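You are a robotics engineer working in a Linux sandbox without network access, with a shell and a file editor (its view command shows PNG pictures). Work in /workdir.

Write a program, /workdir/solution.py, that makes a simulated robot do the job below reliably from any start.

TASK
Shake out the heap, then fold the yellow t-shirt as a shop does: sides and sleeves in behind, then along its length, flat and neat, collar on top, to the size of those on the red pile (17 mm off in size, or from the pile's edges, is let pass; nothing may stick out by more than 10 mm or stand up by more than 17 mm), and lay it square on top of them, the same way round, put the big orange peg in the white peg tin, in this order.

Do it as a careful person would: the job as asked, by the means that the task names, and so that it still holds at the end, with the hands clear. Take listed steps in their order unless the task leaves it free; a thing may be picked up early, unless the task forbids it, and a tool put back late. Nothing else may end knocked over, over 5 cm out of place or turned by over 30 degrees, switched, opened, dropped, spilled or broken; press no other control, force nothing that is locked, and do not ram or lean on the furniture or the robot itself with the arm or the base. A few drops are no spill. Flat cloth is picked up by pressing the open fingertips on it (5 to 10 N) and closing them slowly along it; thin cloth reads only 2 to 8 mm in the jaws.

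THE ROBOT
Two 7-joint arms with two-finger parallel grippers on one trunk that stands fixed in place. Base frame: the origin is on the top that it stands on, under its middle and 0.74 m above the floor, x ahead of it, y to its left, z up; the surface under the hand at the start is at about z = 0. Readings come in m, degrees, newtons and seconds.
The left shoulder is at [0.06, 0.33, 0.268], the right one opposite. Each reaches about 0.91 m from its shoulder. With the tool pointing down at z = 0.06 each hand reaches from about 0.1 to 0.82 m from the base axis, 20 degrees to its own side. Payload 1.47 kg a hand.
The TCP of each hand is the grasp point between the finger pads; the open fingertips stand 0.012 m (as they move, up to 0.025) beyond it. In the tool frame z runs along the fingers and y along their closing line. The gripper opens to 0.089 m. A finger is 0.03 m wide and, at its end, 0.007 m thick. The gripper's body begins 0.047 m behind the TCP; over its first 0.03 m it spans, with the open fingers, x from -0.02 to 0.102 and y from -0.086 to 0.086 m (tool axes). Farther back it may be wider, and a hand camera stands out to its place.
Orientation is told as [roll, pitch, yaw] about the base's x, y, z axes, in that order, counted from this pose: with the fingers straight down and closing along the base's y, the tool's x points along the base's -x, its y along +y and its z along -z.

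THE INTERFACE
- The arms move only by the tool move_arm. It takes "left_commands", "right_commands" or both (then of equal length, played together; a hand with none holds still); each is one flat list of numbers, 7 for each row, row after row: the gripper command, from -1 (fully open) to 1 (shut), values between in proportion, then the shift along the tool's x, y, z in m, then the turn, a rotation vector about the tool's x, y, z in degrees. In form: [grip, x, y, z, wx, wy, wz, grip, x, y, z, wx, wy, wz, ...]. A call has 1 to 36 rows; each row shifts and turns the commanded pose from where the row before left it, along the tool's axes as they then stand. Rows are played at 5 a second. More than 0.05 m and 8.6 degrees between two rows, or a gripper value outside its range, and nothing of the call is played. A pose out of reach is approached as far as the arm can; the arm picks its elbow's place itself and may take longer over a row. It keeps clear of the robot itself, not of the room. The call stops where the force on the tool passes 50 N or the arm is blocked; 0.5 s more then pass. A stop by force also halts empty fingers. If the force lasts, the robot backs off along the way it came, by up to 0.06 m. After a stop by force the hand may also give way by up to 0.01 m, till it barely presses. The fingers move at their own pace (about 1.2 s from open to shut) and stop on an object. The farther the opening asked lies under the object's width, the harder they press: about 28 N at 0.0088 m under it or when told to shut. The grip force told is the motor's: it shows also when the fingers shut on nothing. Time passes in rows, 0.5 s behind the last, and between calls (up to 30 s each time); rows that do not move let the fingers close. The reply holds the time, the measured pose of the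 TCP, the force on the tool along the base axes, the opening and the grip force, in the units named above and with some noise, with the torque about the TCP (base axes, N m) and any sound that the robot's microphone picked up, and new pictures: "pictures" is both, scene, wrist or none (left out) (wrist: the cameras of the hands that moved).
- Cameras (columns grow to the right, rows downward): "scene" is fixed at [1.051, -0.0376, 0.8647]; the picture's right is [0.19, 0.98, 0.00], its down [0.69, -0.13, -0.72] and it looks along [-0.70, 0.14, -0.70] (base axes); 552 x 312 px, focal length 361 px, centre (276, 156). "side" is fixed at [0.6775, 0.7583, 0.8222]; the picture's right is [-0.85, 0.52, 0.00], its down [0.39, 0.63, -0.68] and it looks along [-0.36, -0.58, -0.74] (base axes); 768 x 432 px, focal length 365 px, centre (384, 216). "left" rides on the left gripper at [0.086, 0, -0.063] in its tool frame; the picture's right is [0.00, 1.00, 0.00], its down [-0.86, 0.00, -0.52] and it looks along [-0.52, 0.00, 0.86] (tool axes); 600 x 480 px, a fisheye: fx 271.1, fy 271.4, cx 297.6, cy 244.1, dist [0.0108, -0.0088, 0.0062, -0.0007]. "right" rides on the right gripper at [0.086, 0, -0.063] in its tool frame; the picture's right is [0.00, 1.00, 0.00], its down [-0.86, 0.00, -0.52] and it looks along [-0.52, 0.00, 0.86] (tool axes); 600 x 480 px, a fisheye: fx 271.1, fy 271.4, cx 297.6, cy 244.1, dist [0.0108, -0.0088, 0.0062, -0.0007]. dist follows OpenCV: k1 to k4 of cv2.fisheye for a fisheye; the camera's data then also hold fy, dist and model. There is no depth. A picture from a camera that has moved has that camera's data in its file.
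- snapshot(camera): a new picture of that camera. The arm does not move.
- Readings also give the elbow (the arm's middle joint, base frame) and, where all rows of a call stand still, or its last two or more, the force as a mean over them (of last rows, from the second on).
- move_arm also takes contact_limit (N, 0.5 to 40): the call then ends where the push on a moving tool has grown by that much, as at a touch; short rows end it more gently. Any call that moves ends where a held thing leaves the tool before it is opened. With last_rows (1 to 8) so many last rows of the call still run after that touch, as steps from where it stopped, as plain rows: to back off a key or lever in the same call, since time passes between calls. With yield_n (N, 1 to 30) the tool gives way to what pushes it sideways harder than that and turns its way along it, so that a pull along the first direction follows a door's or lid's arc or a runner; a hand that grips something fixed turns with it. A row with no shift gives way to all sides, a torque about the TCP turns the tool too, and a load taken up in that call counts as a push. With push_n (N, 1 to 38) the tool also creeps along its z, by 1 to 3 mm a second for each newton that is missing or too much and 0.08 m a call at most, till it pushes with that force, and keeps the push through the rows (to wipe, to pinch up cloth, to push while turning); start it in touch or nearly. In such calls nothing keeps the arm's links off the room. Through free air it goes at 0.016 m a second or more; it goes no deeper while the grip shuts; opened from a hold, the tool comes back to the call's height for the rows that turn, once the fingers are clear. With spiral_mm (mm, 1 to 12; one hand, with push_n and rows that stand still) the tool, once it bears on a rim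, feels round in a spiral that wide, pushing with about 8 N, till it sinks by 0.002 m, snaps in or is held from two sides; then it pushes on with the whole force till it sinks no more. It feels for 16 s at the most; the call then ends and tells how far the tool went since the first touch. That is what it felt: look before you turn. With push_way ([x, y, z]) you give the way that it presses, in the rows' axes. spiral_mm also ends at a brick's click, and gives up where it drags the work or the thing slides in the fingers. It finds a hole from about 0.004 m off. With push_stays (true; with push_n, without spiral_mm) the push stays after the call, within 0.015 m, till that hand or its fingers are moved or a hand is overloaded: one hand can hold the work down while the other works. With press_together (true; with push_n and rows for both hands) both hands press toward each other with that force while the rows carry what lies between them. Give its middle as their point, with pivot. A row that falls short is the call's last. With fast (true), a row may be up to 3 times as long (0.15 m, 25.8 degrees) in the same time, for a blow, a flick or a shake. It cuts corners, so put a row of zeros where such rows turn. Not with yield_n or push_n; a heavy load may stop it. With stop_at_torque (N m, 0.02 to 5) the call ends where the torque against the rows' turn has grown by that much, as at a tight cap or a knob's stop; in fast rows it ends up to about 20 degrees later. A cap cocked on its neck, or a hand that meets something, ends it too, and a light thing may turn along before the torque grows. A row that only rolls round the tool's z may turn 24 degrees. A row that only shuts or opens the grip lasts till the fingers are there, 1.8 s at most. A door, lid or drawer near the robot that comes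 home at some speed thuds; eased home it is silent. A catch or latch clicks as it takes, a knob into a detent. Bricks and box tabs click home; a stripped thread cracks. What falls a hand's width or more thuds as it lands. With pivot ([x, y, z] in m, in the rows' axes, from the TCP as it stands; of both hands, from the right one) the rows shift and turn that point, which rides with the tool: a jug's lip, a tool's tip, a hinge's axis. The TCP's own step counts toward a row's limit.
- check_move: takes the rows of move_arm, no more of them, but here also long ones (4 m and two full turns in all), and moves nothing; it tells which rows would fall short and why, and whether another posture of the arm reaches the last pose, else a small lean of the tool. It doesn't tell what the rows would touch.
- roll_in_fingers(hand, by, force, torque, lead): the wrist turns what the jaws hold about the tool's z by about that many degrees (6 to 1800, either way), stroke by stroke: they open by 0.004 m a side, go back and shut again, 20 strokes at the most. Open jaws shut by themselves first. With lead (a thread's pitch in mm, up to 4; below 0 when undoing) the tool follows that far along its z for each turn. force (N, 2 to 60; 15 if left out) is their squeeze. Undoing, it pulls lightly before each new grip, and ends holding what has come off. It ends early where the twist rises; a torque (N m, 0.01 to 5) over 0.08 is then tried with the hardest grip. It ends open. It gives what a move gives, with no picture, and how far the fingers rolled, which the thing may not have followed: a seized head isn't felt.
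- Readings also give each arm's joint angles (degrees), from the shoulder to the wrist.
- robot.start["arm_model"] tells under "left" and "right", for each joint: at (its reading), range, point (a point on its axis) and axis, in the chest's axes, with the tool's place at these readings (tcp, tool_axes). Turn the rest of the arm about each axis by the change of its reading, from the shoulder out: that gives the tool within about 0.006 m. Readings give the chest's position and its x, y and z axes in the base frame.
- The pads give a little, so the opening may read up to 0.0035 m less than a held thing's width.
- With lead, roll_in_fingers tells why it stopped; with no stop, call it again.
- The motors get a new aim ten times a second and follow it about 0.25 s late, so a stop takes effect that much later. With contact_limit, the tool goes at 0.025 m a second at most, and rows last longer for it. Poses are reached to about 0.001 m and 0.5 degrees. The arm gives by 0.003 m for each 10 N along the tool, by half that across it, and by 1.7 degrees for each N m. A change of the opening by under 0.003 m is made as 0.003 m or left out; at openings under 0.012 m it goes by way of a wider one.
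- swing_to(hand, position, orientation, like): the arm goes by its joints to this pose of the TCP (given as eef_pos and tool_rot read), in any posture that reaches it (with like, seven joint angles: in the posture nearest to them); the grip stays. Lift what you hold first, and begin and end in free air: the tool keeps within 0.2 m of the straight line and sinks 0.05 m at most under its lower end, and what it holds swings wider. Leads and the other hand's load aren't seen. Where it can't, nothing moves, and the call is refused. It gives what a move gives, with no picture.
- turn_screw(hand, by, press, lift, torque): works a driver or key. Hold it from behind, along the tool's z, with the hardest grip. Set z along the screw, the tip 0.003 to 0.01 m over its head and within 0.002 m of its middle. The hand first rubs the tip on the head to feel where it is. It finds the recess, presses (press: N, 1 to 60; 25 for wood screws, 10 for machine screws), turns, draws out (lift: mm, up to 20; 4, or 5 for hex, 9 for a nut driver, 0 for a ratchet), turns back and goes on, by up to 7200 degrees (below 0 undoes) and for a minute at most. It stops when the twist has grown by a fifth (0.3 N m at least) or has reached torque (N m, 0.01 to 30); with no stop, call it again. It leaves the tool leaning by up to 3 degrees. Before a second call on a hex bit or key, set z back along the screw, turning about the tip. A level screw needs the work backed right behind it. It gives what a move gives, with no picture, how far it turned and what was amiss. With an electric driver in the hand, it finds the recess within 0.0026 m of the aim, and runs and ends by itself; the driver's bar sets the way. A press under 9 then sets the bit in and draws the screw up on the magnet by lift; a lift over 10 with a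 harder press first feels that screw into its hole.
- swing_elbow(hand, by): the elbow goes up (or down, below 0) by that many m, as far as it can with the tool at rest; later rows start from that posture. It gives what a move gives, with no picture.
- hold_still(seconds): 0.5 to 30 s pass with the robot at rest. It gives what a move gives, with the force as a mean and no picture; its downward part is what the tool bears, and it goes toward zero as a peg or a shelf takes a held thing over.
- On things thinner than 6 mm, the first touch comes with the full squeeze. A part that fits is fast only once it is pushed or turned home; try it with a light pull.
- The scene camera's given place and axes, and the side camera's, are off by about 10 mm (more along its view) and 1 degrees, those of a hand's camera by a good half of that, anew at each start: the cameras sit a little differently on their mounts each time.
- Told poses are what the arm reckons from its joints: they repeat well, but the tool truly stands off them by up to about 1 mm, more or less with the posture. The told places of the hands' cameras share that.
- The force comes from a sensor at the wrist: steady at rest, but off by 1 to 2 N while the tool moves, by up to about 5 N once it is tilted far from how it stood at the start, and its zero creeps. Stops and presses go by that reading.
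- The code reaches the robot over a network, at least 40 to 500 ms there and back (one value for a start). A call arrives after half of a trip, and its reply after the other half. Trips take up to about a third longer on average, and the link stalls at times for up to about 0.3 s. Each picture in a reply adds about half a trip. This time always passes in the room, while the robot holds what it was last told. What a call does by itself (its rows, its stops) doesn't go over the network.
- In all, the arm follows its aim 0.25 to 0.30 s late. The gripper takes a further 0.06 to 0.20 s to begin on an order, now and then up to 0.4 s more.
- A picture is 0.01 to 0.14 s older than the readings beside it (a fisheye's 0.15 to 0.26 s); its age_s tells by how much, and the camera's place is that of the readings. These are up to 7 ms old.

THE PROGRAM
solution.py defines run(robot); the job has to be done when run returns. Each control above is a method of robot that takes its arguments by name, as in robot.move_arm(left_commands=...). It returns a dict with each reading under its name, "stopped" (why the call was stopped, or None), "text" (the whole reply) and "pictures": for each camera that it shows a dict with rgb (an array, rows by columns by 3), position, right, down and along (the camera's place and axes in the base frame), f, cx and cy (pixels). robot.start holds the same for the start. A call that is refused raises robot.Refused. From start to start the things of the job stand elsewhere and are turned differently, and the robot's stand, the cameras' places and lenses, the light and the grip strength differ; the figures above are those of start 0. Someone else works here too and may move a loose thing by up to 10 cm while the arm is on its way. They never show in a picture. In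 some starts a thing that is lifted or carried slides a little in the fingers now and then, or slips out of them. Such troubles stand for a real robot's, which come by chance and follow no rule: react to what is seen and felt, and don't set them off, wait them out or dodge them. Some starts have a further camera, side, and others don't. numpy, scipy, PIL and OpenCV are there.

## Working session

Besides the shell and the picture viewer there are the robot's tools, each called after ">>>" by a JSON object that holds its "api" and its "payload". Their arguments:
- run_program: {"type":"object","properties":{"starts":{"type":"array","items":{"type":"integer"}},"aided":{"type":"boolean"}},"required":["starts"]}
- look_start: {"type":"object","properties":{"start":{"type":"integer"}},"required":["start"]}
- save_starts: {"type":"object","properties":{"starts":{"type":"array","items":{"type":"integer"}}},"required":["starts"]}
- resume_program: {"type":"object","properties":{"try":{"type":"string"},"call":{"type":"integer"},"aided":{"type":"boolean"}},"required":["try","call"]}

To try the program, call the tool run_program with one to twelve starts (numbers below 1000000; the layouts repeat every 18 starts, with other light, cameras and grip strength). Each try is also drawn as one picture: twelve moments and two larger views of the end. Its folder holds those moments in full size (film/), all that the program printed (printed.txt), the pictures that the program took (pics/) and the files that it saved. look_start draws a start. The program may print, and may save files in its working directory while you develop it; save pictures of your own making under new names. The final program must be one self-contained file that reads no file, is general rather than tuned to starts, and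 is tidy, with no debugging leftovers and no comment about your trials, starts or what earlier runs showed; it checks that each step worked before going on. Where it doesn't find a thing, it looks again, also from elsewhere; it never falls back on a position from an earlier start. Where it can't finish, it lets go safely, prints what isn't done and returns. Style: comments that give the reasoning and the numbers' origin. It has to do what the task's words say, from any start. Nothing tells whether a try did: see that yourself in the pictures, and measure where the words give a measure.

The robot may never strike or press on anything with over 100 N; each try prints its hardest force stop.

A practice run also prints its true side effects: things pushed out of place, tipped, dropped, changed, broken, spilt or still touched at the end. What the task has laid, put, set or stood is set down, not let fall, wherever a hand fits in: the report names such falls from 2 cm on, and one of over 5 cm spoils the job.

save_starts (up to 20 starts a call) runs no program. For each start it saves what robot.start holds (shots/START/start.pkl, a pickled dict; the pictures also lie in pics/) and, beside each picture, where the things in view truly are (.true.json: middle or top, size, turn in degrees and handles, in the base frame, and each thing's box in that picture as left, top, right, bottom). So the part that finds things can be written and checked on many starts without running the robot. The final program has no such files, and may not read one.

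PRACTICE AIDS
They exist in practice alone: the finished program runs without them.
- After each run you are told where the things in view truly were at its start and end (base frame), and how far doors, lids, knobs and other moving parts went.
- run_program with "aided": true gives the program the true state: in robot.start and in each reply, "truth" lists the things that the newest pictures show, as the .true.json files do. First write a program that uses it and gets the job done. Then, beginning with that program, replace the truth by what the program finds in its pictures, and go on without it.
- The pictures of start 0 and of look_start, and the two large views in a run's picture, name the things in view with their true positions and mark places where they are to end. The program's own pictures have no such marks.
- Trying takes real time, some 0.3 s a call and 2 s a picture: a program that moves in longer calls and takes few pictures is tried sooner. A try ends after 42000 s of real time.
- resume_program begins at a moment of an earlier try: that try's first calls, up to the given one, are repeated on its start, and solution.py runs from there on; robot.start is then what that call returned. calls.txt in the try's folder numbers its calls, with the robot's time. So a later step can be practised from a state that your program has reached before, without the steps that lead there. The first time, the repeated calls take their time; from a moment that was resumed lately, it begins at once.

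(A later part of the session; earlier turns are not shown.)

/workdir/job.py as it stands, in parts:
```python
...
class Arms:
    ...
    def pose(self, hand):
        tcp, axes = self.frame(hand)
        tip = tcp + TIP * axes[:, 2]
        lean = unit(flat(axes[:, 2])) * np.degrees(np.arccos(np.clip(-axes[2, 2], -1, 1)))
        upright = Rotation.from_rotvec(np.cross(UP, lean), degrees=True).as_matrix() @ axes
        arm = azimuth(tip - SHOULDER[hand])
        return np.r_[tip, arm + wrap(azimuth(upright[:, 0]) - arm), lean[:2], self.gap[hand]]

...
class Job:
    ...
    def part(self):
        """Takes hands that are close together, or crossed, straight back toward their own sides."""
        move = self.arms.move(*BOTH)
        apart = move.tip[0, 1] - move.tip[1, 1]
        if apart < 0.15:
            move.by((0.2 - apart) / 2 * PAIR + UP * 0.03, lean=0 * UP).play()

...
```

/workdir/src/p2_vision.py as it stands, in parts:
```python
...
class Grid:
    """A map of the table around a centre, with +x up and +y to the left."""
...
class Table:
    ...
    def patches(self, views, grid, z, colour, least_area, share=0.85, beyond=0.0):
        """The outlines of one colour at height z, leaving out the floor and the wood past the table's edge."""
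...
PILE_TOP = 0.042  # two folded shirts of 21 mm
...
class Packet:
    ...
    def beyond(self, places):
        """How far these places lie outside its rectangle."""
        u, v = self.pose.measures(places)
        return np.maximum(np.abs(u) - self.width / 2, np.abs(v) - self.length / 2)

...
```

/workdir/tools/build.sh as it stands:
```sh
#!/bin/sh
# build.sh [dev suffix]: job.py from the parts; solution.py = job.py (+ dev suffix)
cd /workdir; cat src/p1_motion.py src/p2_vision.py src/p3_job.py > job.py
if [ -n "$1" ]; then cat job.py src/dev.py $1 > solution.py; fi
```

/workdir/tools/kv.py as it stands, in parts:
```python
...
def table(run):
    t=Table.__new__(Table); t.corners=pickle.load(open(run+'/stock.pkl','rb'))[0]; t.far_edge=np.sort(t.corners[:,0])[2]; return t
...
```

```bash
cd /workdir; sed -n 790,1130p job.py
```

```text
# The job.
# ---------------------------------------------------------------------------------------------------------

LEFTWARD = np.array([0.0, 1.0, 0.0])
PAIR = column(SIDES) * LEFTWARD  # from a point midway between the hands to the left one and to the right one
LAYER = 0.0012  # one layer of the cloth, as the jaws read it
# Aims of the outer and the inner fingertip in a pinch: the inner one rides on the layers that lie there.
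SIDE_HEIGHTS, COLLAR_HEIGHTS, FOLD_HEIGHTS = (-0.001, 0.0015), (0.0005, 0.003), (0.0005, 0.008)
# The task lets pass 17 mm in size and place, of which 1 mm is left to the cameras, and 10 mm that stick out.
SIZE_LEEWAY, STICKING_LEEWAY = 0.016, 0.010
# Spreading takes three or four rounds, and as many again to turn the shirt over; this allows for both twice.
SPREADING_ROUNDS = 16
# Folding anew takes up to 450 s. A try that begins after this many is the last, so that the peg is put away too.
FOLDING_TRIES, LATE = 4, 900


class Job:
    def __init__(self, robot):
        self.arms = Arms(robot)
        self.errors = {hand: np.zeros(7) for hand in BOTH}  # of the cameras
        self.table = None
        self.lane = 0.0  # the y of the free strip of table on which the shirt is worked
        self.roomy_side = self.first_side = 1
        self.last_seen = {}
        self.views = []  # the newest pair of views
        self.touched = self.fetched = self.stacked = False
        self.pile = None  # as last measured
        self.pile_home = None  # where it belongs
        self.last_try = False
        self.flaws = []

    def attempt(self, step, tries):
        """Runs a step till it comes off; returns whether it did."""
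        for left in reversed(range(tries)):
            try:
                step()
                return True
            except Setback as setback:
                print(f"{'Trying again' if left else 'Giving up'}, since {setback}.")
                self.let_go()
        return False

    # ----- looking -----

    def look(self, move):
        """Plays a move and takes a picture with each of its hands; two still rows let the pictures catch up."""
        pictures = move.wait(2).play(pictures="wrist", rows_a_call=30)["pictures"]
        return [View(pictures.get(hand) or self.arms.call("snapshot", camera=hand)["pictures"][hand],
                     self.arms.opening(hand), self.errors[hand]) for hand in move.hands]

    def survey(self):
        """Turns both cameras round above the table, to calibrate them and to see where things are."""
        # Yaw, lean toward the camera's side, and place of the left hand; the right one mirrors it.
        tour = ((140, 10, (0.36, 0.28, 0.275)), (90, 20, (0.36, 0.29, 0.275)), (0, 20, (0.33, 0.28, 0.275)),
                (-80, 10, (0.36, 0.28, 0.215)), (45, 15, (0.41, 0.20, 0.18)))
        views = []
        for yaw, lean, place in tour:
            places, yaws = np.array(place) * [[1, 1, 1], [1, -1, 1]], SIDES * yaw
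            if not views:
                for k in (1, 0):
                    self.arms.swing(BOTH[k], places[k], yaws[k], lean * heading(yaws[k]))
            views.append(self.look(self.arms.move(*BOTH).to(places, yaws, lean * heading(yaws), OPEN)))
        self.take_stock(views)

    def take_stock(self, pairs):
        views = []
        for hand, own in zip(BOTH, zip(*pairs)):
            self.errors[hand] = camera_errors(own, [0.38, 0.22 * SIDE[hand]])
            views += [View(view.picture, view.opening, self.errors[hand]) for view in own]
        self.table = Table(views)
        grid = Grid([0.4, 0.0], np.array([0.4, 0.9]), 0.002)
        for name, colour, z in (("shirt", yellow, 0.02), ("pile", red, PILE_TOP)):
            for outline in self.table.patches(views, grid, z, colour, 0.008, share=0.6)[:1]:
                self.last_seen[name] = outline.centre
        peg, tin = find_peg(views, grid, self.table), find_tin(views, grid, self.table)
        others = [o.points for o in self.table.patches(views, grid, 0.02, neither_shirt_nor_table, 0.002, 0.7, -0.01)]
        if peg is not None:
            self.last_seen["peg"] = peg[0]
            others.append(peg[0] + 0.02 * PAIR)
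        if tin is not None:
            self.last_seen["tin"] = tin
            others.append(tin + TIN_RADIUS * PAIR)
        # The shirt and a finger beside its sleeve need 0.26 m to either side. Both hands reach best in the
        # middle, so the lane keeps near it.
        taken = np.concatenate(others + [self.table.corners])
        taken = taken[(taken[:, 0] > 0.1)][:, 1]
        lanes = np.linspace(-0.165, 0.165, 67)
        room = np.abs(taken - lanes[:, None]).min(axis=1)
        self.lane = lanes[np.argmax(np.minimum(room, 0.26) - 0.1 * np.abs(lanes))]
        self.roomy_side = -1 if min(taken - self.lane, key=abs) > 0 else 1

    def part(self):
        """Takes hands that are close together, or crossed, straight back toward their own sides."""
        move = self.arms.move(*BOTH)
        apart = move.tip[0, 1] - move.tip[1, 1]
        if apart < 0.15:
            move.by((0.2 - apart) / 2 * PAIR + UP * 0.03, lean=0 * UP).play()

    def alone(self, hand, room=0.33):
        """A move for one hand, after the other has gone out of the way."""
        self.part()
        other = BOTH[hand == "left"]
        side = SIDE[other]
        aside = np.array([0.36, side * max(side * self.lane + room, 0.3), 0.26])
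        move = self.arms.move(other)
        if np.linalg.norm(move.tip - aside) > 0.03:
            move.to(aside, 90 * side, 0 * UP, OPEN).play()
        return self.arms.move(hand)

    def views_of(self, spot):
        """Two views from above a spot: by both hands over the lane, else one after the other by the nearer hand."""
        spot = np.array([np.clip(spot[0], 0.24, self.table.far_edge - 0.17), spot[1], 0.26])
        if abs(spot[1] - self.lane) < 0.13 and not self.holding():
            self.part()
            self.views = self.look(self.arms.move(*BOTH).to(spot + 0.11 * PAIR, 90 * SIDES, 0 * UP, OPEN))
        else:
            hand = (self.holding() or [BOTH[int(spot[1] < self.lane)]])[0]
            gap = None if self.holding() else OPEN
            outward = SIDE[hand] * LEFTWARD
            move = self.alone(hand)
            # The camera looks 31 degrees inward from the fingers, so this lean has it look nearly straight down.
            self.views = (self.look(move.to(spot - 0.02 * outward, 90 * SIDE[hand], 22 * outward, gap))
                          + self.look(move.to(spot - 0.09 * outward + [0.03, 0, -0.04], lean=30 * outward)))
        for hand in BOTH:
            self.arms.raise_elbow(hand)
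        return self.views

    def search(self, name, find):
        """Finds a thing where it was last seen, or else anywhere on the table, and measures it from right above.

        `find` takes the views and a map round their spot, and gives the thing's place and its measures, or None.
        """
        sweep = [np.array([x, self.lane + y, 0.0]) for y in (0.0, -0.25, -0.45, 0.25, 0.45) for x in (0.3, 0.5)]
        for spot in [self.last_seen.get(name, sweep[0])] + sweep:
            for _ in range(3):
                found = find(self.views_of(spot), Grid(spot, np.array([0.36, 0.42]), 0.0015))
                if found is None:
                    break
                self.last_seen[name] = found[0]
                if np.linalg.norm(flat(found[0] - spot)) < 0.13:
                    return found[1]
                spot = found[0]
        raise Setback(f"the {name} is not in sight")

    def find_patch(self, name, colour, z):
        def find(views, grid):
            found = self.table.patches(views, grid, z, colour, 0.008, beyond=-0.004 if name == "shirt" else 0.01)
            return (found[0].centre, found[0]) if found else None
        return self.search(name, find)

    def find_shirt(self, z=0.004):
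        return self.find_patch("shirt", yellow, z)

    # ----- handling -----

    def yaw_for(self, hand, place, closing, liked):
        """A yaw at which the fingers close about along `closing`, with the camera short of the table's far edge."""
        exact = wrap(azimuth(closing) + 90, 180) + np.array([-180, 0, 180])
        yaws = within_turn(hand, place, exact)
        too_far = (place[0] + 0.12 * heading(yaws)[:, 0] > self.table.far_edge) & (abs(place[1] - self.lane) > 0.24)
        return yaws[np.argmin(np.abs(yaws - exact) + 0.1 * np.abs(yaws - liked) + 100 * too_far)]

    def take(self, move, edges, inward, liked, layers=1, rows_a_call=ROWS_A_CALL, **options):
        """Pinches the edges and lifts them a little; a hand with fewer than `layers` tries once more, farther in."""
        edges, inward = np.broadcast_arrays(np.atleast_2d(edges), inward)
        # Cloth on the table is pinched farther in where the outer finger would come down on the pile.
        for _ in range(5):
            hemmed_in = (self.pile.beyond(edges - 0.02 * inward) < 0.02) & (edges[:, 2] < PILE_TOP / 2)
            edges = edges + 0.01 * inward * column(hemmed_in)
        inward, leans = map(np.array, zip(*map(stance, move.hands, edges, inward)))
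        if np.linalg.norm(edges[0] - edges[-1]) < 0.2:
            # Side by side the hands have to lean alike, or their wrists would meet.
            most = np.linalg.norm(leans, axis=1).argmax()
            inward[:], leans[:] = inward[most], leans[most]
        yaws = [self.yaw_for(*one) for one in zip(move.hands, edges, inward, np.resize(liked, len(edges)))]
        move.pinch(edges, inward, yaws, leans, **options).by(UP * 0.006).play(rows_a_call=rows_a_call)
        for k, hand in enumerate(move.hands):
            if self.arms.opening(hand) < (layers - 0.2) * LAYER:
                again = self.arms.move(hand).to(gap=0.03)
                again.pinch(edges[k] + 0.006 * inward[k], inward[k], yaws[k], leans[k], **options)
                again.by(UP * 0.006).play(rows_a_call=rows_a_call)
        move.restart()
        return move.check_hold()

    def holding(self):
        gap = self.arms.gap
        return [hand for hand in BOTH if gap[hand] < 0.02 and self.arms.opening(hand) > 1.3 * gap[hand] + 0.001]

    def let_go(self):
        """Sets down what is held, opens and lifts the hands; whatever part of that fails, the rest is still done."""
        with contextlib.suppress(Setback):
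            if self.holding():
                move = self.arms.move(*self.holding())
                if move.tip[:, 2].max() > 0.03:
                    move.to(np.maximum(move.tip, [-1, -1, 0.09]))
                    move.by(flat(np.array([0.42, self.lane, 0]) - move.tip.mean(axis=0)))
                    move.to(flat(move.tip) + UP * 0.07, lean=0 * UP).play(rows_a_call=5)
                    move.to(flat(move.tip) + UP * 0.003).play(rows_a_call=1, contact_limit=4)
        with contextlib.suppress(Setback):
            move = self.arms.move(*BOTH)
            move.by(UP * 0.006, gap=[max(self.arms.gap[hand], 0.035) for hand in BOTH]).wait(2).play()
        for hands in (BOTH, BOTH[:1], BOTH[1:]):
            with contextlib.suppress(Setback):
                move = self.arms.move(*hands)
                if move.tip[:, 2].min() < 0.14:
                    move.to(np.maximum(move.tip, [-1, -1, 0.15])).play()

    def insist(self, good, flaw):
        """A flaw in the work has it begun anew; on the last try the work goes on, and the flaw is told at the end."""
        if not good and not self.last_try:
            raise Setback(flaw)
        if not good:
            self.flaws.append(flaw)

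    # ----- shaking out -----

    def pull_taut(self, move, x, z, most):
        """Lifts what both hands hold and parts them till it pulls; returns half of the span that just holds it."""
        half = np.linalg.norm(move.tip[0] - move.tip[1]) / 2
        middle = np.array([x, self.lane, z])
        if half < most - 0.012:
            move.to(middle + (half - 0.003) * PAIR).play()
            move.to(middle + most * PAIR, step=0.005).play(contact_limit=2)
            # The stop comes a quarter of a second late, which is 6 mm for each hand.
            half = np.linalg.norm(move.check_hold().tip[0] - move.tip[1]) / 2 - 0.006
        move.to(middle + half * PAIR)
        return half

    def shake(self, corner, inward):
        """Lifts the shirt by a corner, shakes it and lays it across the lane; returns the side of its lowest part."""
        # Beyond y = -0.25 the left arm would have to pass over the right one's foot.
        hand = BOTH[int(corner[1] < -0.25)]
        outward = SIDE[hand] * LEFTWARD
        move = self.take(self.alone(hand, room=0.52), corner, inward, 0, rows_a_call=7, inside=0.035, above=0.15)
        self.touched = True
        middle = self.last_seen["shirt"] = np.array([0.41, self.lane + 0.015 * self.roomy_side, 0])
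        move.by([-0.03, 0, 0.24]).to(middle + 0.08 * outward + UP * 0.53, 0, 0 * UP).play(rows_a_call=5)
        jerk = 0.04 * outward + UP * 0.07
        for _ in range(2):
            move.by(-jerk, step=0.09).wait().by(jerk, step=0.09).wait().play(fast=True)
        move.check_hold().to(middle + 0.2 * outward + UP * 0.52).wait(2)
        for back, aside, z in ((0, 0.17, 0.42), (0.01, -0.05, 0.195), (0.02, -0.21, 0.012)):
            move.to(middle + aside * outward + [-back, 0, z])
        move.release(-outward).play(rows_a_call=8)
        return SIDE[hand]

    def lay_by_ends(self, *ends):
        """Stretches the shirt between two corners and drags it onto the table, so the rest trails behind them."""
        corners, inward = map(np.array, zip(*sorted(ends, key=lambda end: -end[0][1])))
        if corners[0, 1] - corners[1, 1] < 0.15:
            raise Setback("the shirt's ends lie too close together")
        move = self.take(self.arms.move(*BOTH), corners, inward, 0, inside=0.03)
        self.last_seen["shirt"] = np.array([0.4, self.lane, 0])
        move.by(UP * 0.03).to(flat(move.tip) + UP * 0.15, 0, 0 * UP)
        half = self.pull_taut(move, 0.48, 0.34, 0.23)
        far = min(0.64, self.table.far_edge + 0.01)
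        # The lowest edge hangs 0.31 m down. It has to land while it travels, or it rolls under.
        for x, z in ((far, 0.335), (far - 0.07, 0.28), (0.33, 0.07), (0.27, 0.025)):
            move.to(np.array([x, self.lane, z]) + half * PAIR)
        move.wait().release(PAIR).play()

    def lay_by_hem(self, outline, corners, inward):
        """Hangs the shirt by its hem, so that the collar falls open, and lays it down with the collar nearest."""
        edges = outline.nearest(corners - 0.021 * column(SIDES) * unit(corners[0] - corners[1]))
        move = self.take(self.arms.move(*BOTH), edges, inward, 90 * SIDES, inside=0.026)
        hang = SHIRT_LENGTH - 0.02
        collar = min(0.625, self.table.far_edge - 0.012) - SHIRT_LENGTH
        self.last_seen["shirt"] = np.array([collar + 0.2, self.lane, 0])
        half = np.linalg.norm(edges[0] - edges[1]) / 2
        move.to(np.array([0.40, self.lane, 0.19]) + half * PAIR, 90 * SIDES, 0 * UP)
        half = self.pull_taut(move, 0.28, hang + 0.04, HEM_WIDTH / 2 - 0.005)
        # Touching down 3 cm too near has the whole shirt dragged by that much, which draws it smooth.
        move.to(np.array([collar - 0.035, self.lane, hang + 0.04]) + half * PAIR).wait(2)
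        for x, z in ((collar - 0.025, hang), (collar + hang - 0.075, 0.04)):
            move.to(np.array([x, self.lane, z]) + half * PAIR)
        move.to(np.array([collar + hang, self.lane, 0.006]) + half * PAIR, step=0.03)
        move.wait().release(heading(0)).play()

    def spread(self):
        """Shakes the shirt out till it lies flat on its front, collar nearest; returns its frame and outline.

        Hung by any corner, its lowest point is a sleeve's tip or a corner of the hem. Two such points are
        stretched out, which brings the other sleeve to light; laid by both sleeves it shows its hem.
        """
        # The heap is taken from its far right, where the post behind it is out of the way.
        way, last, lowest, lays = -110 if self.touched else -72, None, 1, 0
        for _ in range(SPREADING_ROUNDS):
            try:
                outline = self.find_shirt()
                hem = last in ("ends", "hem") and find_hem(outline)
                shirt = last == "hem" and hem and find_flat_shirt(outline, hem)
                if shirt and abs(azimuth(shirt.down)) < 20:
                    if not shows_front(self.views, shirt):
                        return shirt, outline
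                    # Shaken by the hem's left corner, its right sleeve comes to lie at the left, which turns it over.
                    way, last = 45, None
                if last == "ends" and hem:
                    last = "hem"
                    self.lay_by_hem(outline, *hem)
                elif last == "ends" and lays < 4:
                    lays += 1
                    sleeve = likeliest_sleeve(outline)
                    self.lay_by_ends(sleeve, outline.corner_opposite(sleeve[0]))
                elif (last == "hem" and lays < 4) or (last == "shake" and np.ptp(outline.points[:, 1]) > 0.41):
                    ways = (100, -100) if last == "hem" else (75 * lowest, -90 * lowest)
                    last, lays = "ends", lays + 1
                    self.lay_by_ends(*(outline.farthest_corner(heading(angle)) for angle in ways))
                else:
                    # Shorter than 0.41 m after a shake, it was held in folds; its lowest part is a better hold.
                    hold = (likeliest_sleeve(outline) if last == "ends" else
                            outline.farthest_corner(heading(90 * lowest if last == "shake" else way)))
                    lowest = self.shake(*hold)
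                    way, last, lays = -110, "shake", 0
            except Setback as setback:
                print(f"Shaking again, since {setback}.")
                self.let_go()
                way, last = way - 25, None
        raise Setback("the shirt would not lie flat")

    def find_flat(self):
        outline = self.find_shirt()
        hem = find_hem(outline)
        shirt = hem and find_flat_shirt(outline, hem)
        if not shirt:
            raise Setback("the shirt no longer lies flat")
        return shirt, outline

    def sleeve(self, shirt, outline, side):
        u, v = shirt.measures(outline.points)
        return outline.points[np.argmax(np.where((v > 0.09) & (v < 0.17), side * u - 0.2 * v, -1))]

    def seam(self, shirt, outline, side, at):
        u, v = shirt.measures(outline.points)
        return shirt.place(side * np.max(side * u[np.abs(v - at) < 0.008]), at)

    def free_sleeves(self, shirt, outline):
        """Hung by its hem, the shirt comes down on its sleeves' tips, which are then tucked under by up to 5 cm.

        It is dragged twice as far to one side and back, and the sleeve that trails rolls out from under itself.
        """
        for side in (self.roomy_side, -self.roomy_side):
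```

```bash
cd /workdir; sed -n 1130,1451p job.py
```

```text
        for side in (self.roomy_side, -self.roomy_side):
            # Pulled by a sleeve, the shirt creeps toward its collar; pulling a little the other way offsets that.
            outward = side * LEFTWARD
            way = (outward + heading(0) / 4) * 0.10
            move = self.take(self.alone(BOTH[side < 0]), self.sleeve(shirt, outline, side), -outward, 0,
                             heights=SIDE_HEIGHTS)
            move.by(way + UP * 0.004, step=0.02).release(outward).play()
            self.last_seen["shirt"] = outline.centre + 0.8 * way
            shirt, outline = self.find_flat()
        return shirt, outline

    # ----- folding -----

    def fold_side(self, shirt, outline, side, line):
        """Folds one side and its sleeve onto the back, so that the fold's outer edge comes to lie at u = line."""
        u, v = shirt.measures(outline.points)
        at = np.max(v[np.abs(side * u - 0.12) < 0.01]) - 0.045
        # The hand of that side takes the sleeve; the other one reaches past it to the side seam.
        edges = np.array([self.sleeve(shirt, outline, side), self.seam(shirt, outline, side, at)])[::side]
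        ready = edges + UP * 0.14
        ready[int(side > 0), 1] = self.lane - side * 0.08
        move = self.take(self.arms.move(*BOTH).to(ready, 0, 0 * UP), edges, -side * shirt.across, 0,
                         heights=SIDE_HEIGHTS)
        # The line runs 4 mm inward down to the hem, to keep that end hidden under the collar's. The bend takes up
        # 8 mm more cloth than a sharp crease would. The second sleeve is set down on top of the first.
        u, v = shirt.measures(move.tip)
        lines = line - side * 0.015 * (v - 0.11)
        heights = column([0.012 if side == self.first_side else 0.02, 0.012][::side])
        move.fold_over(shirt.place(2 * lines + side * 0.008 - u, v) + UP * heights, 30,
                       azimuth(shirt.down) - move.yaw)
        move.release(-side * shirt.across).play()
        outline = self.find_shirt(0.006)
        u, v = shirt.measures(outline.points)
        edge = np.median(u[(side * u > 0) & (v > 0.06) & (v < 0.2)])
        self.insist(abs(edge - line) < 0.015 and np.max(side * (u - edge)) < 0.018, "a side is not folded in cleanly")
        return outline, edge

    def fold_sides(self, shirt, outline, width):
        """The flatter, and so longer, sleeve goes in first: a rumple under the second one would raise a hump."""
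        u, _ = shirt.measures(outline.points)
        first = self.first_side = 1 if u.max() > -u.min() else -1
        outline, edge = self.fold_side(shirt, outline, first, first * width / 2)
        outline, _ = self.fold_side(shirt, outline, -first, edge - first * width)
        u, v = shirt.measures(outline.points)
        body = (v > 0.06) & (v < 0.34)
        slope, middle = np.mean([np.polyfit(v[part], u[part], 1) for part in (body & (u > 0), body & (u < 0))], axis=0)
        return Frame(shirt.place(middle, v.min()), shirt.down + slope * shirt.across), outline

    def fold_length(self, strip, outline, length):
        """Folds the collar end over onto the hem end, which turns the collar's face up."""
        u, v = strip.measures(outline.points)
        # The hands pinch between the collar's points and the side folds, deep enough to hold the shoulders' flaps.
        across = 0.075 * SIDES
        edges = strip.place(across, np.array([np.min(v[np.abs(u - a) < 0.008]) for a in across]))
        move = self.take(self.arms.move(*BOTH), edges, strip.down, 90 * SIDES, layers=1.8, inside=0.033,
                         heights=COLLAR_HEIGHTS)
        # The bend round the sleeves and the bit that stands in the jaws take up 25 mm of the length.
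        u, v = strip.measures(move.tip)
        move.fold_over(strip.place(u, 2 * length + 0.025 - v) + UP * 0.016, 15)
        self.last_seen["shirt"] = strip.place(0, 1.5 * length)
        move.release(strip.down, 0.035).play()
        return Packet(self.find_shirt(0.012), -strip.down)

    # ----- stacking -----

    def find_pile(self, covered=False):
        """With the shirt lying square on it, the pile is measured by that, its collar being away from the robot."""
        if covered:
            return Packet(self.find_patch("pile", yellow, PILE_TOP + 0.012), unit(self.pile_home.down + heading(180)))
        self.pile = Packet(self.find_patch("pile", red, PILE_TOP - 0.005), rim=PILE_RIM)
        return self.pile

    def push(self, pile, lengthwise, along, aside=0.0, turn=0.0):
        """Pushes the pile like a cart, low down and with the two open fingers against one of its sides.

        They stand 0.096 m apart, which steers it while it goes no more than 14 degrees askew, on bends of 0.3 m.
        Returns where it should then lie.
        """
        way, other, half = ((pile.pose.down, pile.pose.across, pile.length / 2) if lengthwise else
                            (pile.pose.across, pile.pose.down, pile.width / 2))
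        way, along = way * np.sign(along), abs(along)
        aside = np.clip(aside, -along / 4, along / 4) * np.sign(np.cross(way, other)[2])
        turn = np.clip(turn, -np.degrees(along / 0.3), np.degrees(along / 0.3))
        # Leaning keeps the fingers off the shirts above the lowest one.
        centre, back, low = pile.pose.origin, half + 0.005, UP * (0.008 - tip_rise(OPEN))
        ready = centre - way * (back + 0.032)
        arm = azimuth(ready - SHOULDER["left"])
        yaw = arm + wrap(azimuth(-way) - arm)
        move = self.alone("left")
        move.to(ready + UP * 0.17, yaw, 15 * way, OPEN).play()
        self.arms.raise_elbow("left")
        move.restart()
        move.to(ready + UP * 0.085).play()
        if move.to(ready + low).play(contact_limit=6)["stopped"]:
            move.by(UP * 0.1).play()
            return centre
        rows = int(np.ceil(along / 0.02))
        move.to(centre - way * back + low, step=0.016)
        for k in np.arange(1, rows + 1) / rows:
            course = heading(azimuth(way) + turn * (k - 0.5 / rows))
            centre = centre + (course * along + np.cross(UP, course) * aside) / rows
            ahead = heading(azimuth(way) + turn * k)
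            move.to(centre - ahead * back + low, yaw + turn * k, 15 * ahead)
        move.wait().by(-ahead * 0.02).by(UP * 0.12).play()
        return centre

    def move_pile(self, pile, goal, tolerance, covered=False):
        """Pushes the pile to a place and a direction, with a new look after each push; returns it as it then lies.

        Lengthwise pushes are made at the outer end of the way, and only where the arm's foot leaves room behind.
        """
        for _ in range(6):
            pose = pile.pose
            u, v = Frame(pose.origin, pose.down + goal.down).measures(goal.origin)
            room = np.linalg.norm(flat(pose.place(0, -0.15 * np.sign(v)) - SHOULDER["left"])) > 0.18
            if abs(v) > tolerance and room and (abs(u) < tolerance or goal.origin[1] < pose.origin[1] - 0.1):
                self.last_seen["pile"] = self.push(pile, True, v)
            elif abs(u) > tolerance:
                self.last_seen["pile"] = self.push(pile, False, u, v, wrap(azimuth(goal.down) - azimuth(pose.down)))
            else:
                break
            pile = self.find_pile(covered)
        return pile

    def carry(self, packet, floor, pile):
        """Hangs the packet, which lies at height `floor`, by its fold and lays it on the pile, collar first."""
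        # Each hand pinches a finger's width in from an end of the fold, where it is eight layers thick. With much
        # fewer in the jaws, the flap of that side would fall open.
        u, v = packet.frame.measures(packet.outline.points)
        end = u[v > packet.length - 0.03]
        middle = (end.max() + end.min()) / 2
        across = middle - SIDES * (np.ptp(end) / 2 - FINGER_WIDTH)
        fold = np.array([np.max(v[np.abs(u - a) < 0.008]) for a in across])
        # On the pile the outer finger has to pass over the edge, where on the table it skims.
        move = self.take(self.arms.move(*BOTH), packet.frame.place(across, fold) + UP * floor, -packet.frame.down,
                         90 * SIDES, layers=4.4, inside=0.028, heights=(0.002, 0.006) if floor else FOLD_HEIGHTS)
        u, v = packet.frame.measures(move.tip)
        hang, start = column(packet.length - (fold - v)), flat(move.tip)
        for back, z in ((0.03, floor + 0.06), (0.13, floor + hang - 0.02), (0.14, PILE_TOP + hang + 0.04)):
            move.to(start - packet.frame.down * back + UP * z, lean=0 * UP)
        collar = pile.frame.place(u - middle, 0 * u + (pile.length - packet.length) / 2 + 0.001) + UP * PILE_TOP
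        # The side that was folded first rolls out 4 mm farther than the other as it hangs.
        collar += 0.002 * self.first_side * pile.frame.across
        down = pile.frame.down
        yaws = move.yaw + wrap(azimuth(down) - azimuth(packet.frame.down))
        # The collar touches down 2 cm too far out and is drawn back by that much, so that it cannot roll under.
        move.to(collar - down * 0.025 + UP * (hang + 0.04), yaws).wait(2).play()
        self.last_seen["shirt"] = pile.pose.origin
        move.check_hold().to(collar - down * 0.02 + UP * hang)
        move.to(collar + down * (hang - 0.07) + UP * 0.05, lean=down * 7.5, step=0.03)
        move.to(collar + down * hang + UP * 0.014, lean=down * 15, step=0.02)
        move.wait().release(down, 0.035).play()
        return Packet(self.find_shirt(PILE_TOP + 0.012), down)

    def square_up(self, packet, pile):
        """Pushes the shirt in from both sides, just above the pile, where it hangs over most.

        The cloth springs back by half, so the fingers go as far inside the pile's edge as it lay outside.
        """
        outward = -column(SIDES) * pile.frame.across
        u, v = pile.frame.measures(packet.outline.points)
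        widest = [np.argmax(-side * u) for side in SIDES]
        depth = np.clip(np.abs(u[widest]) - pile.width / 2, 0.003, 0.011)
        flush = (pile.frame.place(0, np.clip(v[widest], 0.05, pile.length - 0.05))
                 + outward * (pile.width + FINGER_WIDTH) / 2 + UP * (PILE_TOP + 0.002))
        self.part()
        move = self.arms.move(*BOTH).to(flush + 0.035 * outward + UP * 0.15, azimuth(outward), 0 * UP, 0.035)
        move.by(UP * -0.15).to(flush - column(depth) * outward, step=0.009).wait()
        move.by(0.02 * outward).by(UP * 0.1).play()
        return Packet(self.find_shirt(PILE_TOP + 0.012), pile.frame.down)

    def flaw_of(self, packet, pile):
        """What is amiss with the shirt on the pile, by the newest views. Red would show if the pile had slid."""
        grid = Grid(pile.pose.origin, 0.25, 0.0015)
        shown = [packet.beyond(part.points).max() for part in self.table.patches(self.views, grid, PILE_TOP, red, 0.0005)]
        if packet.size_miss(pile) > SIZE_LEEWAY:
            return "the shirt is not the size of those on the pile"
        if packet.sticks_out > STICKING_LEEWAY:
            return "a part of the shirt sticks out"
        if max([packet.edge_miss(pile)] + shown) > SIZE_LEEWAY:
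            return "the shirt does not lie square on the pile"
        return None

    def stack(self, packet):
        """Lays the packet on the pile, which is first fetched to where both hands reach it."""
        pile = self.find_pile()
        self.pile_home, self.fetched = self.pile_home or pile.pose, True
        beside = Frame([min(0.36, self.table.far_edge - 0.25), packet.pose.origin[1] + 0.225], heading(180))
        pile = self.move_pile(pile, beside, 0.025)
        packet = self.carry(Packet(self.find_shirt(0.012), packet.frame.down), 0, pile)
        packet = self.mend(packet, pile)
        flaw = self.flaw_of(packet, pile)
        self.insist(not flaw, flaw)
        self.stacked = True

    def mend(self, packet, pile):
        """Lays the shirt anew if it is off the pile's middle, and squares it up while it hangs well over."""
        if 0.015 < np.linalg.norm(packet.pose.origin - pile.pose.origin) < 0.04:
            packet = self.carry(packet, PILE_TOP, pile)
        for least in (0.006, 0.009):
            over = np.abs(pile.frame.measures(packet.outline.points)[0]).max() - pile.width / 2
            if (over > least or packet.sticks_out > least + 0.001) and over < 0.028:
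                packet = self.square_up(packet, pile)
        return packet

    def clear_pile(self):
        """If the shirt lies on the pile or close by it, picks it up and lays it at the far side of the lane."""
        for aside in (0.0, 0.04, -0.04, 0.0):
            outline = self.find_shirt(PILE_TOP / 2)
            if self.pile.beyond(outline.points).min() > 0.06:
                return
            # Its height is not known, so the fingers feel for it, and shut while they press.
            spot = outline.centre + aside * heading(0)
            move = self.alone("left", 0.45)
            move.to(spot + UP * 0.16, 45, 0 * UP, 0.04).to(spot + UP * 0.09).play()
            move.to(spot).play(contact_limit=6)
            move.to(gap=0).play()
            move.wait().by(UP * 0.1).play(rows_a_call=2)
            if self.holding():
                self.last_seen["shirt"] = np.array([0.45, self.lane - 0.08, 0])
                move.by(UP * 0.2).to([0.42, self.lane - 0.05, 0.5]).wait(2).to([0.47, self.lane - 0.15, 0.04])
                move.release(-LEFTWARD).play(rows_a_call=5)
        raise Setback("the shirt does not come off the pile")

    def return_pile(self):
        """Pushes the pile back to where it stood, if it has been fetched."""
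        if self.fetched:
            if not self.stacked:
                self.clear_pile()
            pile = self.move_pile(self.find_pile(self.stacked), self.pile_home, 0.02, self.stacked)
            if np.linalg.norm(pile.pose.origin - self.pile_home.origin) > 0.04:
                raise Setback("the pile is not back in its place")
            self.fetched = False

    def fold_and_stack(self):
        self.return_pile()
        pile = self.find_pile()
        shirt, outline = self.free_sleeves(*self.spread())
        # The side folds roll out by 9 mm each while the shirt is doubled and carried.
        strip, outline = self.fold_sides(shirt, outline, pile.width - 0.018)
        packet = self.fold_length(strip, outline, pile.length)
        # Hanging by its fold on the way to the pile evens out small flaws.
        self.insist(packet.size_miss(pile) < 0.025 and packet.sticks_out < 0.02, "the shirt is not folded neatly")
        self.stack(packet)

    # ----- the peg -----

    def find_peg(self):
        def find(views, grid):
            peg = find_peg(views, grid, self.table)
            return peg and (peg[0], peg)
        return self.search("peg", find)

    def find_tin(self):
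        def find(views, grid):
            tin = find_tin(views, grid, self.table)
            return None if tin is None else (tin, tin)
        return self.search("tin", find)

    def take_peg(self, hand):
        """Takes the peg across its middle, after a last look from close by, and lifts it just over the tin's height."""
        peg, axis = self.find_peg()
        move = self.alone(hand)
        yaw = self.yaw_for(hand, peg, np.cross(axis, UP), 45 * SIDE[hand])
        found = find_peg(self.look(move.to(peg + UP * 0.11, yaw, 0 * UP, 0.04)), Grid(peg, 0.2, 0.001), self.table)
        if found is None:
            raise Setback("the peg is no longer there")
        peg, axis = found
        yaw = self.yaw_for(hand, peg, np.cross(axis, UP), yaw)
        move.to(peg + UP * 0.11, yaw).to(peg + UP * 0.07).play()
        if move.to(peg + UP * 0.003).play(contact_limit=4)["stopped"] and move.tip[0, 2] > 0.008:
            raise Setback("a finger came down on something")
        move.to(gap=0.008).wait().by(UP * (TIN_HEIGHT + 0.022)).play()
        if not self.holding():
            raise Setback("the peg is not in the hand")
        return move

    def put_peg_away(self):
        tin = self.find_tin()
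        if holds_peg(self.views, tin):
            return
        hand = BOTH[int(tin[1] < 0)]
        outward, over = SIDE[hand] * LEFTWARD, UP * (TIN_HEIGHT + 0.025)
        move = self.take_peg(hand)
        # The peg has 7 mm to spare at each end; if one meets the rim, it sits off centre in the fingers.
        for offset in (0, 0.008, -0.008, 0.016, -0.016):
            views = self.look(move.to(tin - 0.085 * outward + over, 90 * SIDE[hand], 25 * outward))
            tin = find_tin(views, Grid(tin, 0.2, 0.001), self.table)
            tin = self.find_tin() if tin is None else tin
            move.restart()
            move.to(tin + offset * outward + over, lean=0 * UP).by(UP * -0.012).play()
            move.to(tin + offset * outward + UP * 0.004).play(contact_limit=4)
            if move.check_hold().tip[0, 2] < 0.02:
                break
            move.to(flat(move.tip) + over).play()
        else:
            raise Setback("the peg does not go into the tin")
        move.to(gap=0.026).wait().by(UP * 0.15).play()
        self.last_seen["tin"] = tin
        tin = self.find_tin()
        if not holds_peg(self.views, tin):
            raise Setback("the peg is not in the tin")


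def run(robot):
    job = Job(robot)
    if not job.attempt(job.survey, 3):
        print("Not done: the whole job.")
        return
    for left in reversed(range(FOLDING_TRIES)):
        job.last_try = not left or job.arms.reading["clock"] > LATE
        if job.attempt(job.fold_and_stack, 1) or job.last_try:
            break
    steps = (("folding the shirt onto the pile", job.stacked),
             ("pushing the pile back to its place", job.attempt(job.return_pile, 3)),
             ("putting the peg in its tin", job.attempt(job.put_peg_away, 4)))
    job.let_go()
    for step, done in steps:
        if not done:
            print(f"Not done: {step}.")
    for flaw in job.flaws:
        print(f"Not as asked: {flaw}.")
```

```bash
cd /workdir; python3 - <<'E'
p='src/p3_job.py'
s=open(p).read()
old='''        grid = Grid(pile.pose.origin, 0.25, 0.0015)
        shown = [packet.beyond(part.points).max() for part in self.table.patches(self.views, grid, PILE_TOP, red, 0.0005)]
'''
new='''        reds = self.table.patches(self.views, Grid(pile.pose.origin, 0.25, 0.0015), PILE_TOP, red, 0.0005)
        shown = [packet.beyond(part.points).max() for part in reds]
'''
assert old in s
open(p,'w').write(s.replace(old,new))
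p='src/p2_vision.py'
s=open(p).read()
print(repr(s[-200:]))
E
head -5 src/p3_job.py; sh tools/build.sh; awk 'length>120{print FILENAME": "FNR": "length}' job.py; python3 tools/mock5.py 0 10 12 17 2>&1 | tail -20; cat src/dev.py
```

```text
'.001)\n    share = agreement(views, grid, PEG_HEIGHT, lambda hue, saturation, _: (hue < 36) & (saturation > 0.6))\n    return share[np.linalg.norm(grid.points(0.0) - tin, axis=-1) < 0.034].mean() > 0.1\n'

# ---------------------------------------------------------------------------------------------------------
# The job.
# ---------------------------------------------------------------------------------------------------------

   push False [0.33  0.324 0.   ] 0
   stance left [0.21 0.39 0.04] skew 0 [  0. -20.  -0.] span 0.149
   push False [0.246 0.645 0.   ] 0
   push True [0.164 0.645 0.   ] 0
   clock 423 calls 189
== 12 lane -0.17
   stance right [ 0.27 -0.38  0.  ] skew 0 [-4.  3.  0.] span 0.165
   stance left [ 0.56 -0.33  0.  ] skew -30 [ 26. -15.  -0.] span 0.624
   stance right [ 0.19 -0.24  0.  ] skew 0 [ -0. -20.   0.] span 0.152
   push True [0.343 0.206 0.   ] 13
   push False [0.36  0.059 0.   ] 0
   push False [0.306 0.196 0.   ] 13
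   clock 443 calls 195
== 17 lane 0.15
   stance right [0.56 0.31 0.  ] skew 15 [29.  8. -0.] span 0.633
   stance left [0.19 0.22 0.  ] skew 0 [ 0. 15. -0.] span 0.148
   push False [0.359 0.372 0.   ] 0
   stance left [0.24 0.44 0.04] skew 0 [ 0. -5. -0.] span 0.150
   push False [0.287 0.617 0.   ] 29
   clock 392 calls 173


# ===== development only =====
import sys, os, re, time, contextlib, traceback, pickle
np.set_printoptions(precision=3, suppress=True, linewidth=220)
_m = re.search(r'start(\d+)', os.getcwd()); START = int(_m.group(1)) if _m else -1
SCENE = set()
_call = Arms.call; _N = [0]; _TRUTH = {}; _K = [0]
def call(self, control, **k):
    t = time.time(); c = self.reading.get('clock', 0); _N[0] += 1
    names = [f.name for f in traceback.extract_stack() if f.name not in ('call', 'play', 'look', '<module>', 'run', 'main', 'w')]; who = names[-2:]
    if k.get('pictures') == 'none' and set(names) & SCENE: k['pictures'] = 'both'
    L = _call(self, control, **k); R = self.reading
    print('#%d %s %s t=%.1f (+%.1f) real %.0f' % (_N[0], control[:5], '/'.join(who), R['clock'], R['clock'] - c, time.time() - t), L['stopped'] or '')
    for h in BOTH:
        if h + '_commands' in k or k.get('hand') == h:
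            p = self.pose(h); print('     ', h[0], p[:3], 'yaw %.0f lean' % p[3], p[4:6].round(), 'F', R[h + '_ft_force'], 'o', R[h + '_opening'], 'q', np.round(R[h + '_joint angles']).astype(int).tolist())
    for l in L['text'].split('\n'):
        if not re.match(r'(clock|left_|right_|chest|(left|right) joints allow)', l) and l.strip(): print('      >', l[:300])
    T = L.get('truth', []) if k.get('pictures', 'none') != 'none' else []
    if isinstance(T, dict): T = T.get('things', T)
    for t in T:
        if t['name'] == 'yellow t-shirt': print('      Y corners', t['corners'], 'own', t['own_corners'], 'neck', t['neck'], 'top', t['top_z'], 'open', t['lies_open']); _TRUTH['Y'] = t
        if t['name'] == 'folded red t-shirt': print('      R', t['centre'], t['yaw']); _TRUTH['R'] = t
    return L
Arms.call = call
def keep(tag, views, grid, z, outline=None):
    _K[0] += 1
    pickle.dump(dict(tag=tag, n=_N[0], z=z, views=[(dict(v.picture, rgb=cv2.imencode('.jpg', v.rgb, [1, 96])[1]), v.opening, v.at, v.axes) for v in views],
                     centre=grid.corner - grid.cell * np.array(grid.shape) / 2, outline=None if outline is None else outline.points), open('k%02d_%s.pkl' % (_K[0], tag), 'wb'))
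_patches = Table.patches
def patches(self, views, grid, z, colour, *a, **k):
    r = _patches(self, views, grid, z, colour, *a, **k)
    if len(views) <= 4:
        who = [f.name for f in traceback.extract_stack() if f.name in dir(Job) and f.name not in ('search', 'find_patch', 'find_shirt')]
        keep(who[-1] if who else 'x', views, grid, z, r[0] if r else None); print('   KEEP', _K[0], who[-1:], r and (r[0].centre[:2], round(r[0].area, 4)))
    return r
Table.patches = patches
_pk = Packet.__init__
def pk(self, *a, **k):
    _pk(self, *a, **k); print('   PACKET', self.pose.origin[:2], 'collar az %.1f  %.3f x %.3f out %.3f' % (azimuth(-self.frame.down), self.width, self.length, self.sticks_out))
Packet.__init__ = pk
_ts = Job.take_stock
def ts(self, pairs):
    _ts(self, pairs); print('   STOCK lane %.3f xe %.3f' % (self.lane, self.table.far_edge), self.last_seen); pickle.dump((self.table.corners, self.errors, self.lane), open('stock.pkl', 'wb'))
Job.take_stock = ts
main = run
def run(robot):
    t0 = time.time()
    with open('log.txt', 'w', buffering=1) as f, contextlib.redirect_stdout(f):
        try: main(robot)
        except Exception: traceback.print_exc(file=f); print(traceback.format_exc()[-200:], file=sys.stderr)
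    print('real', int(time.time() - t0), 'calls', _N[0])
```

```bash
cd /workdir; sed -i '1i\\' src/p3_job.py; sh tools/build.sh; sed -n 784,794p job.py; cp job.py solution.py; cp -r src old/src_027; python3 -c "import solution"; python3 -m pyflakes job.py 2>&1 | head
```

```text
    """Whether the tin's floor shows the peg's strong orange; empty, it is no more than a dull brown."""
    grid = Grid(tin, 0.034, 0.001)
    share = agreement(views, grid, PEG_HEIGHT, lambda hue, saturation, _: (hue < 36) & (saturation > 0.6))
    return share[np.linalg.norm(grid.points(0.0) - tin, axis=-1) < 0.034].mean() > 0.1


# ---------------------------------------------------------------------------------------------------------
# The job.
# ---------------------------------------------------------------------------------------------------------

LEFTWARD = np.array([0.0, 1.0, 0.0])
python3.13: No module named pyflakes
```

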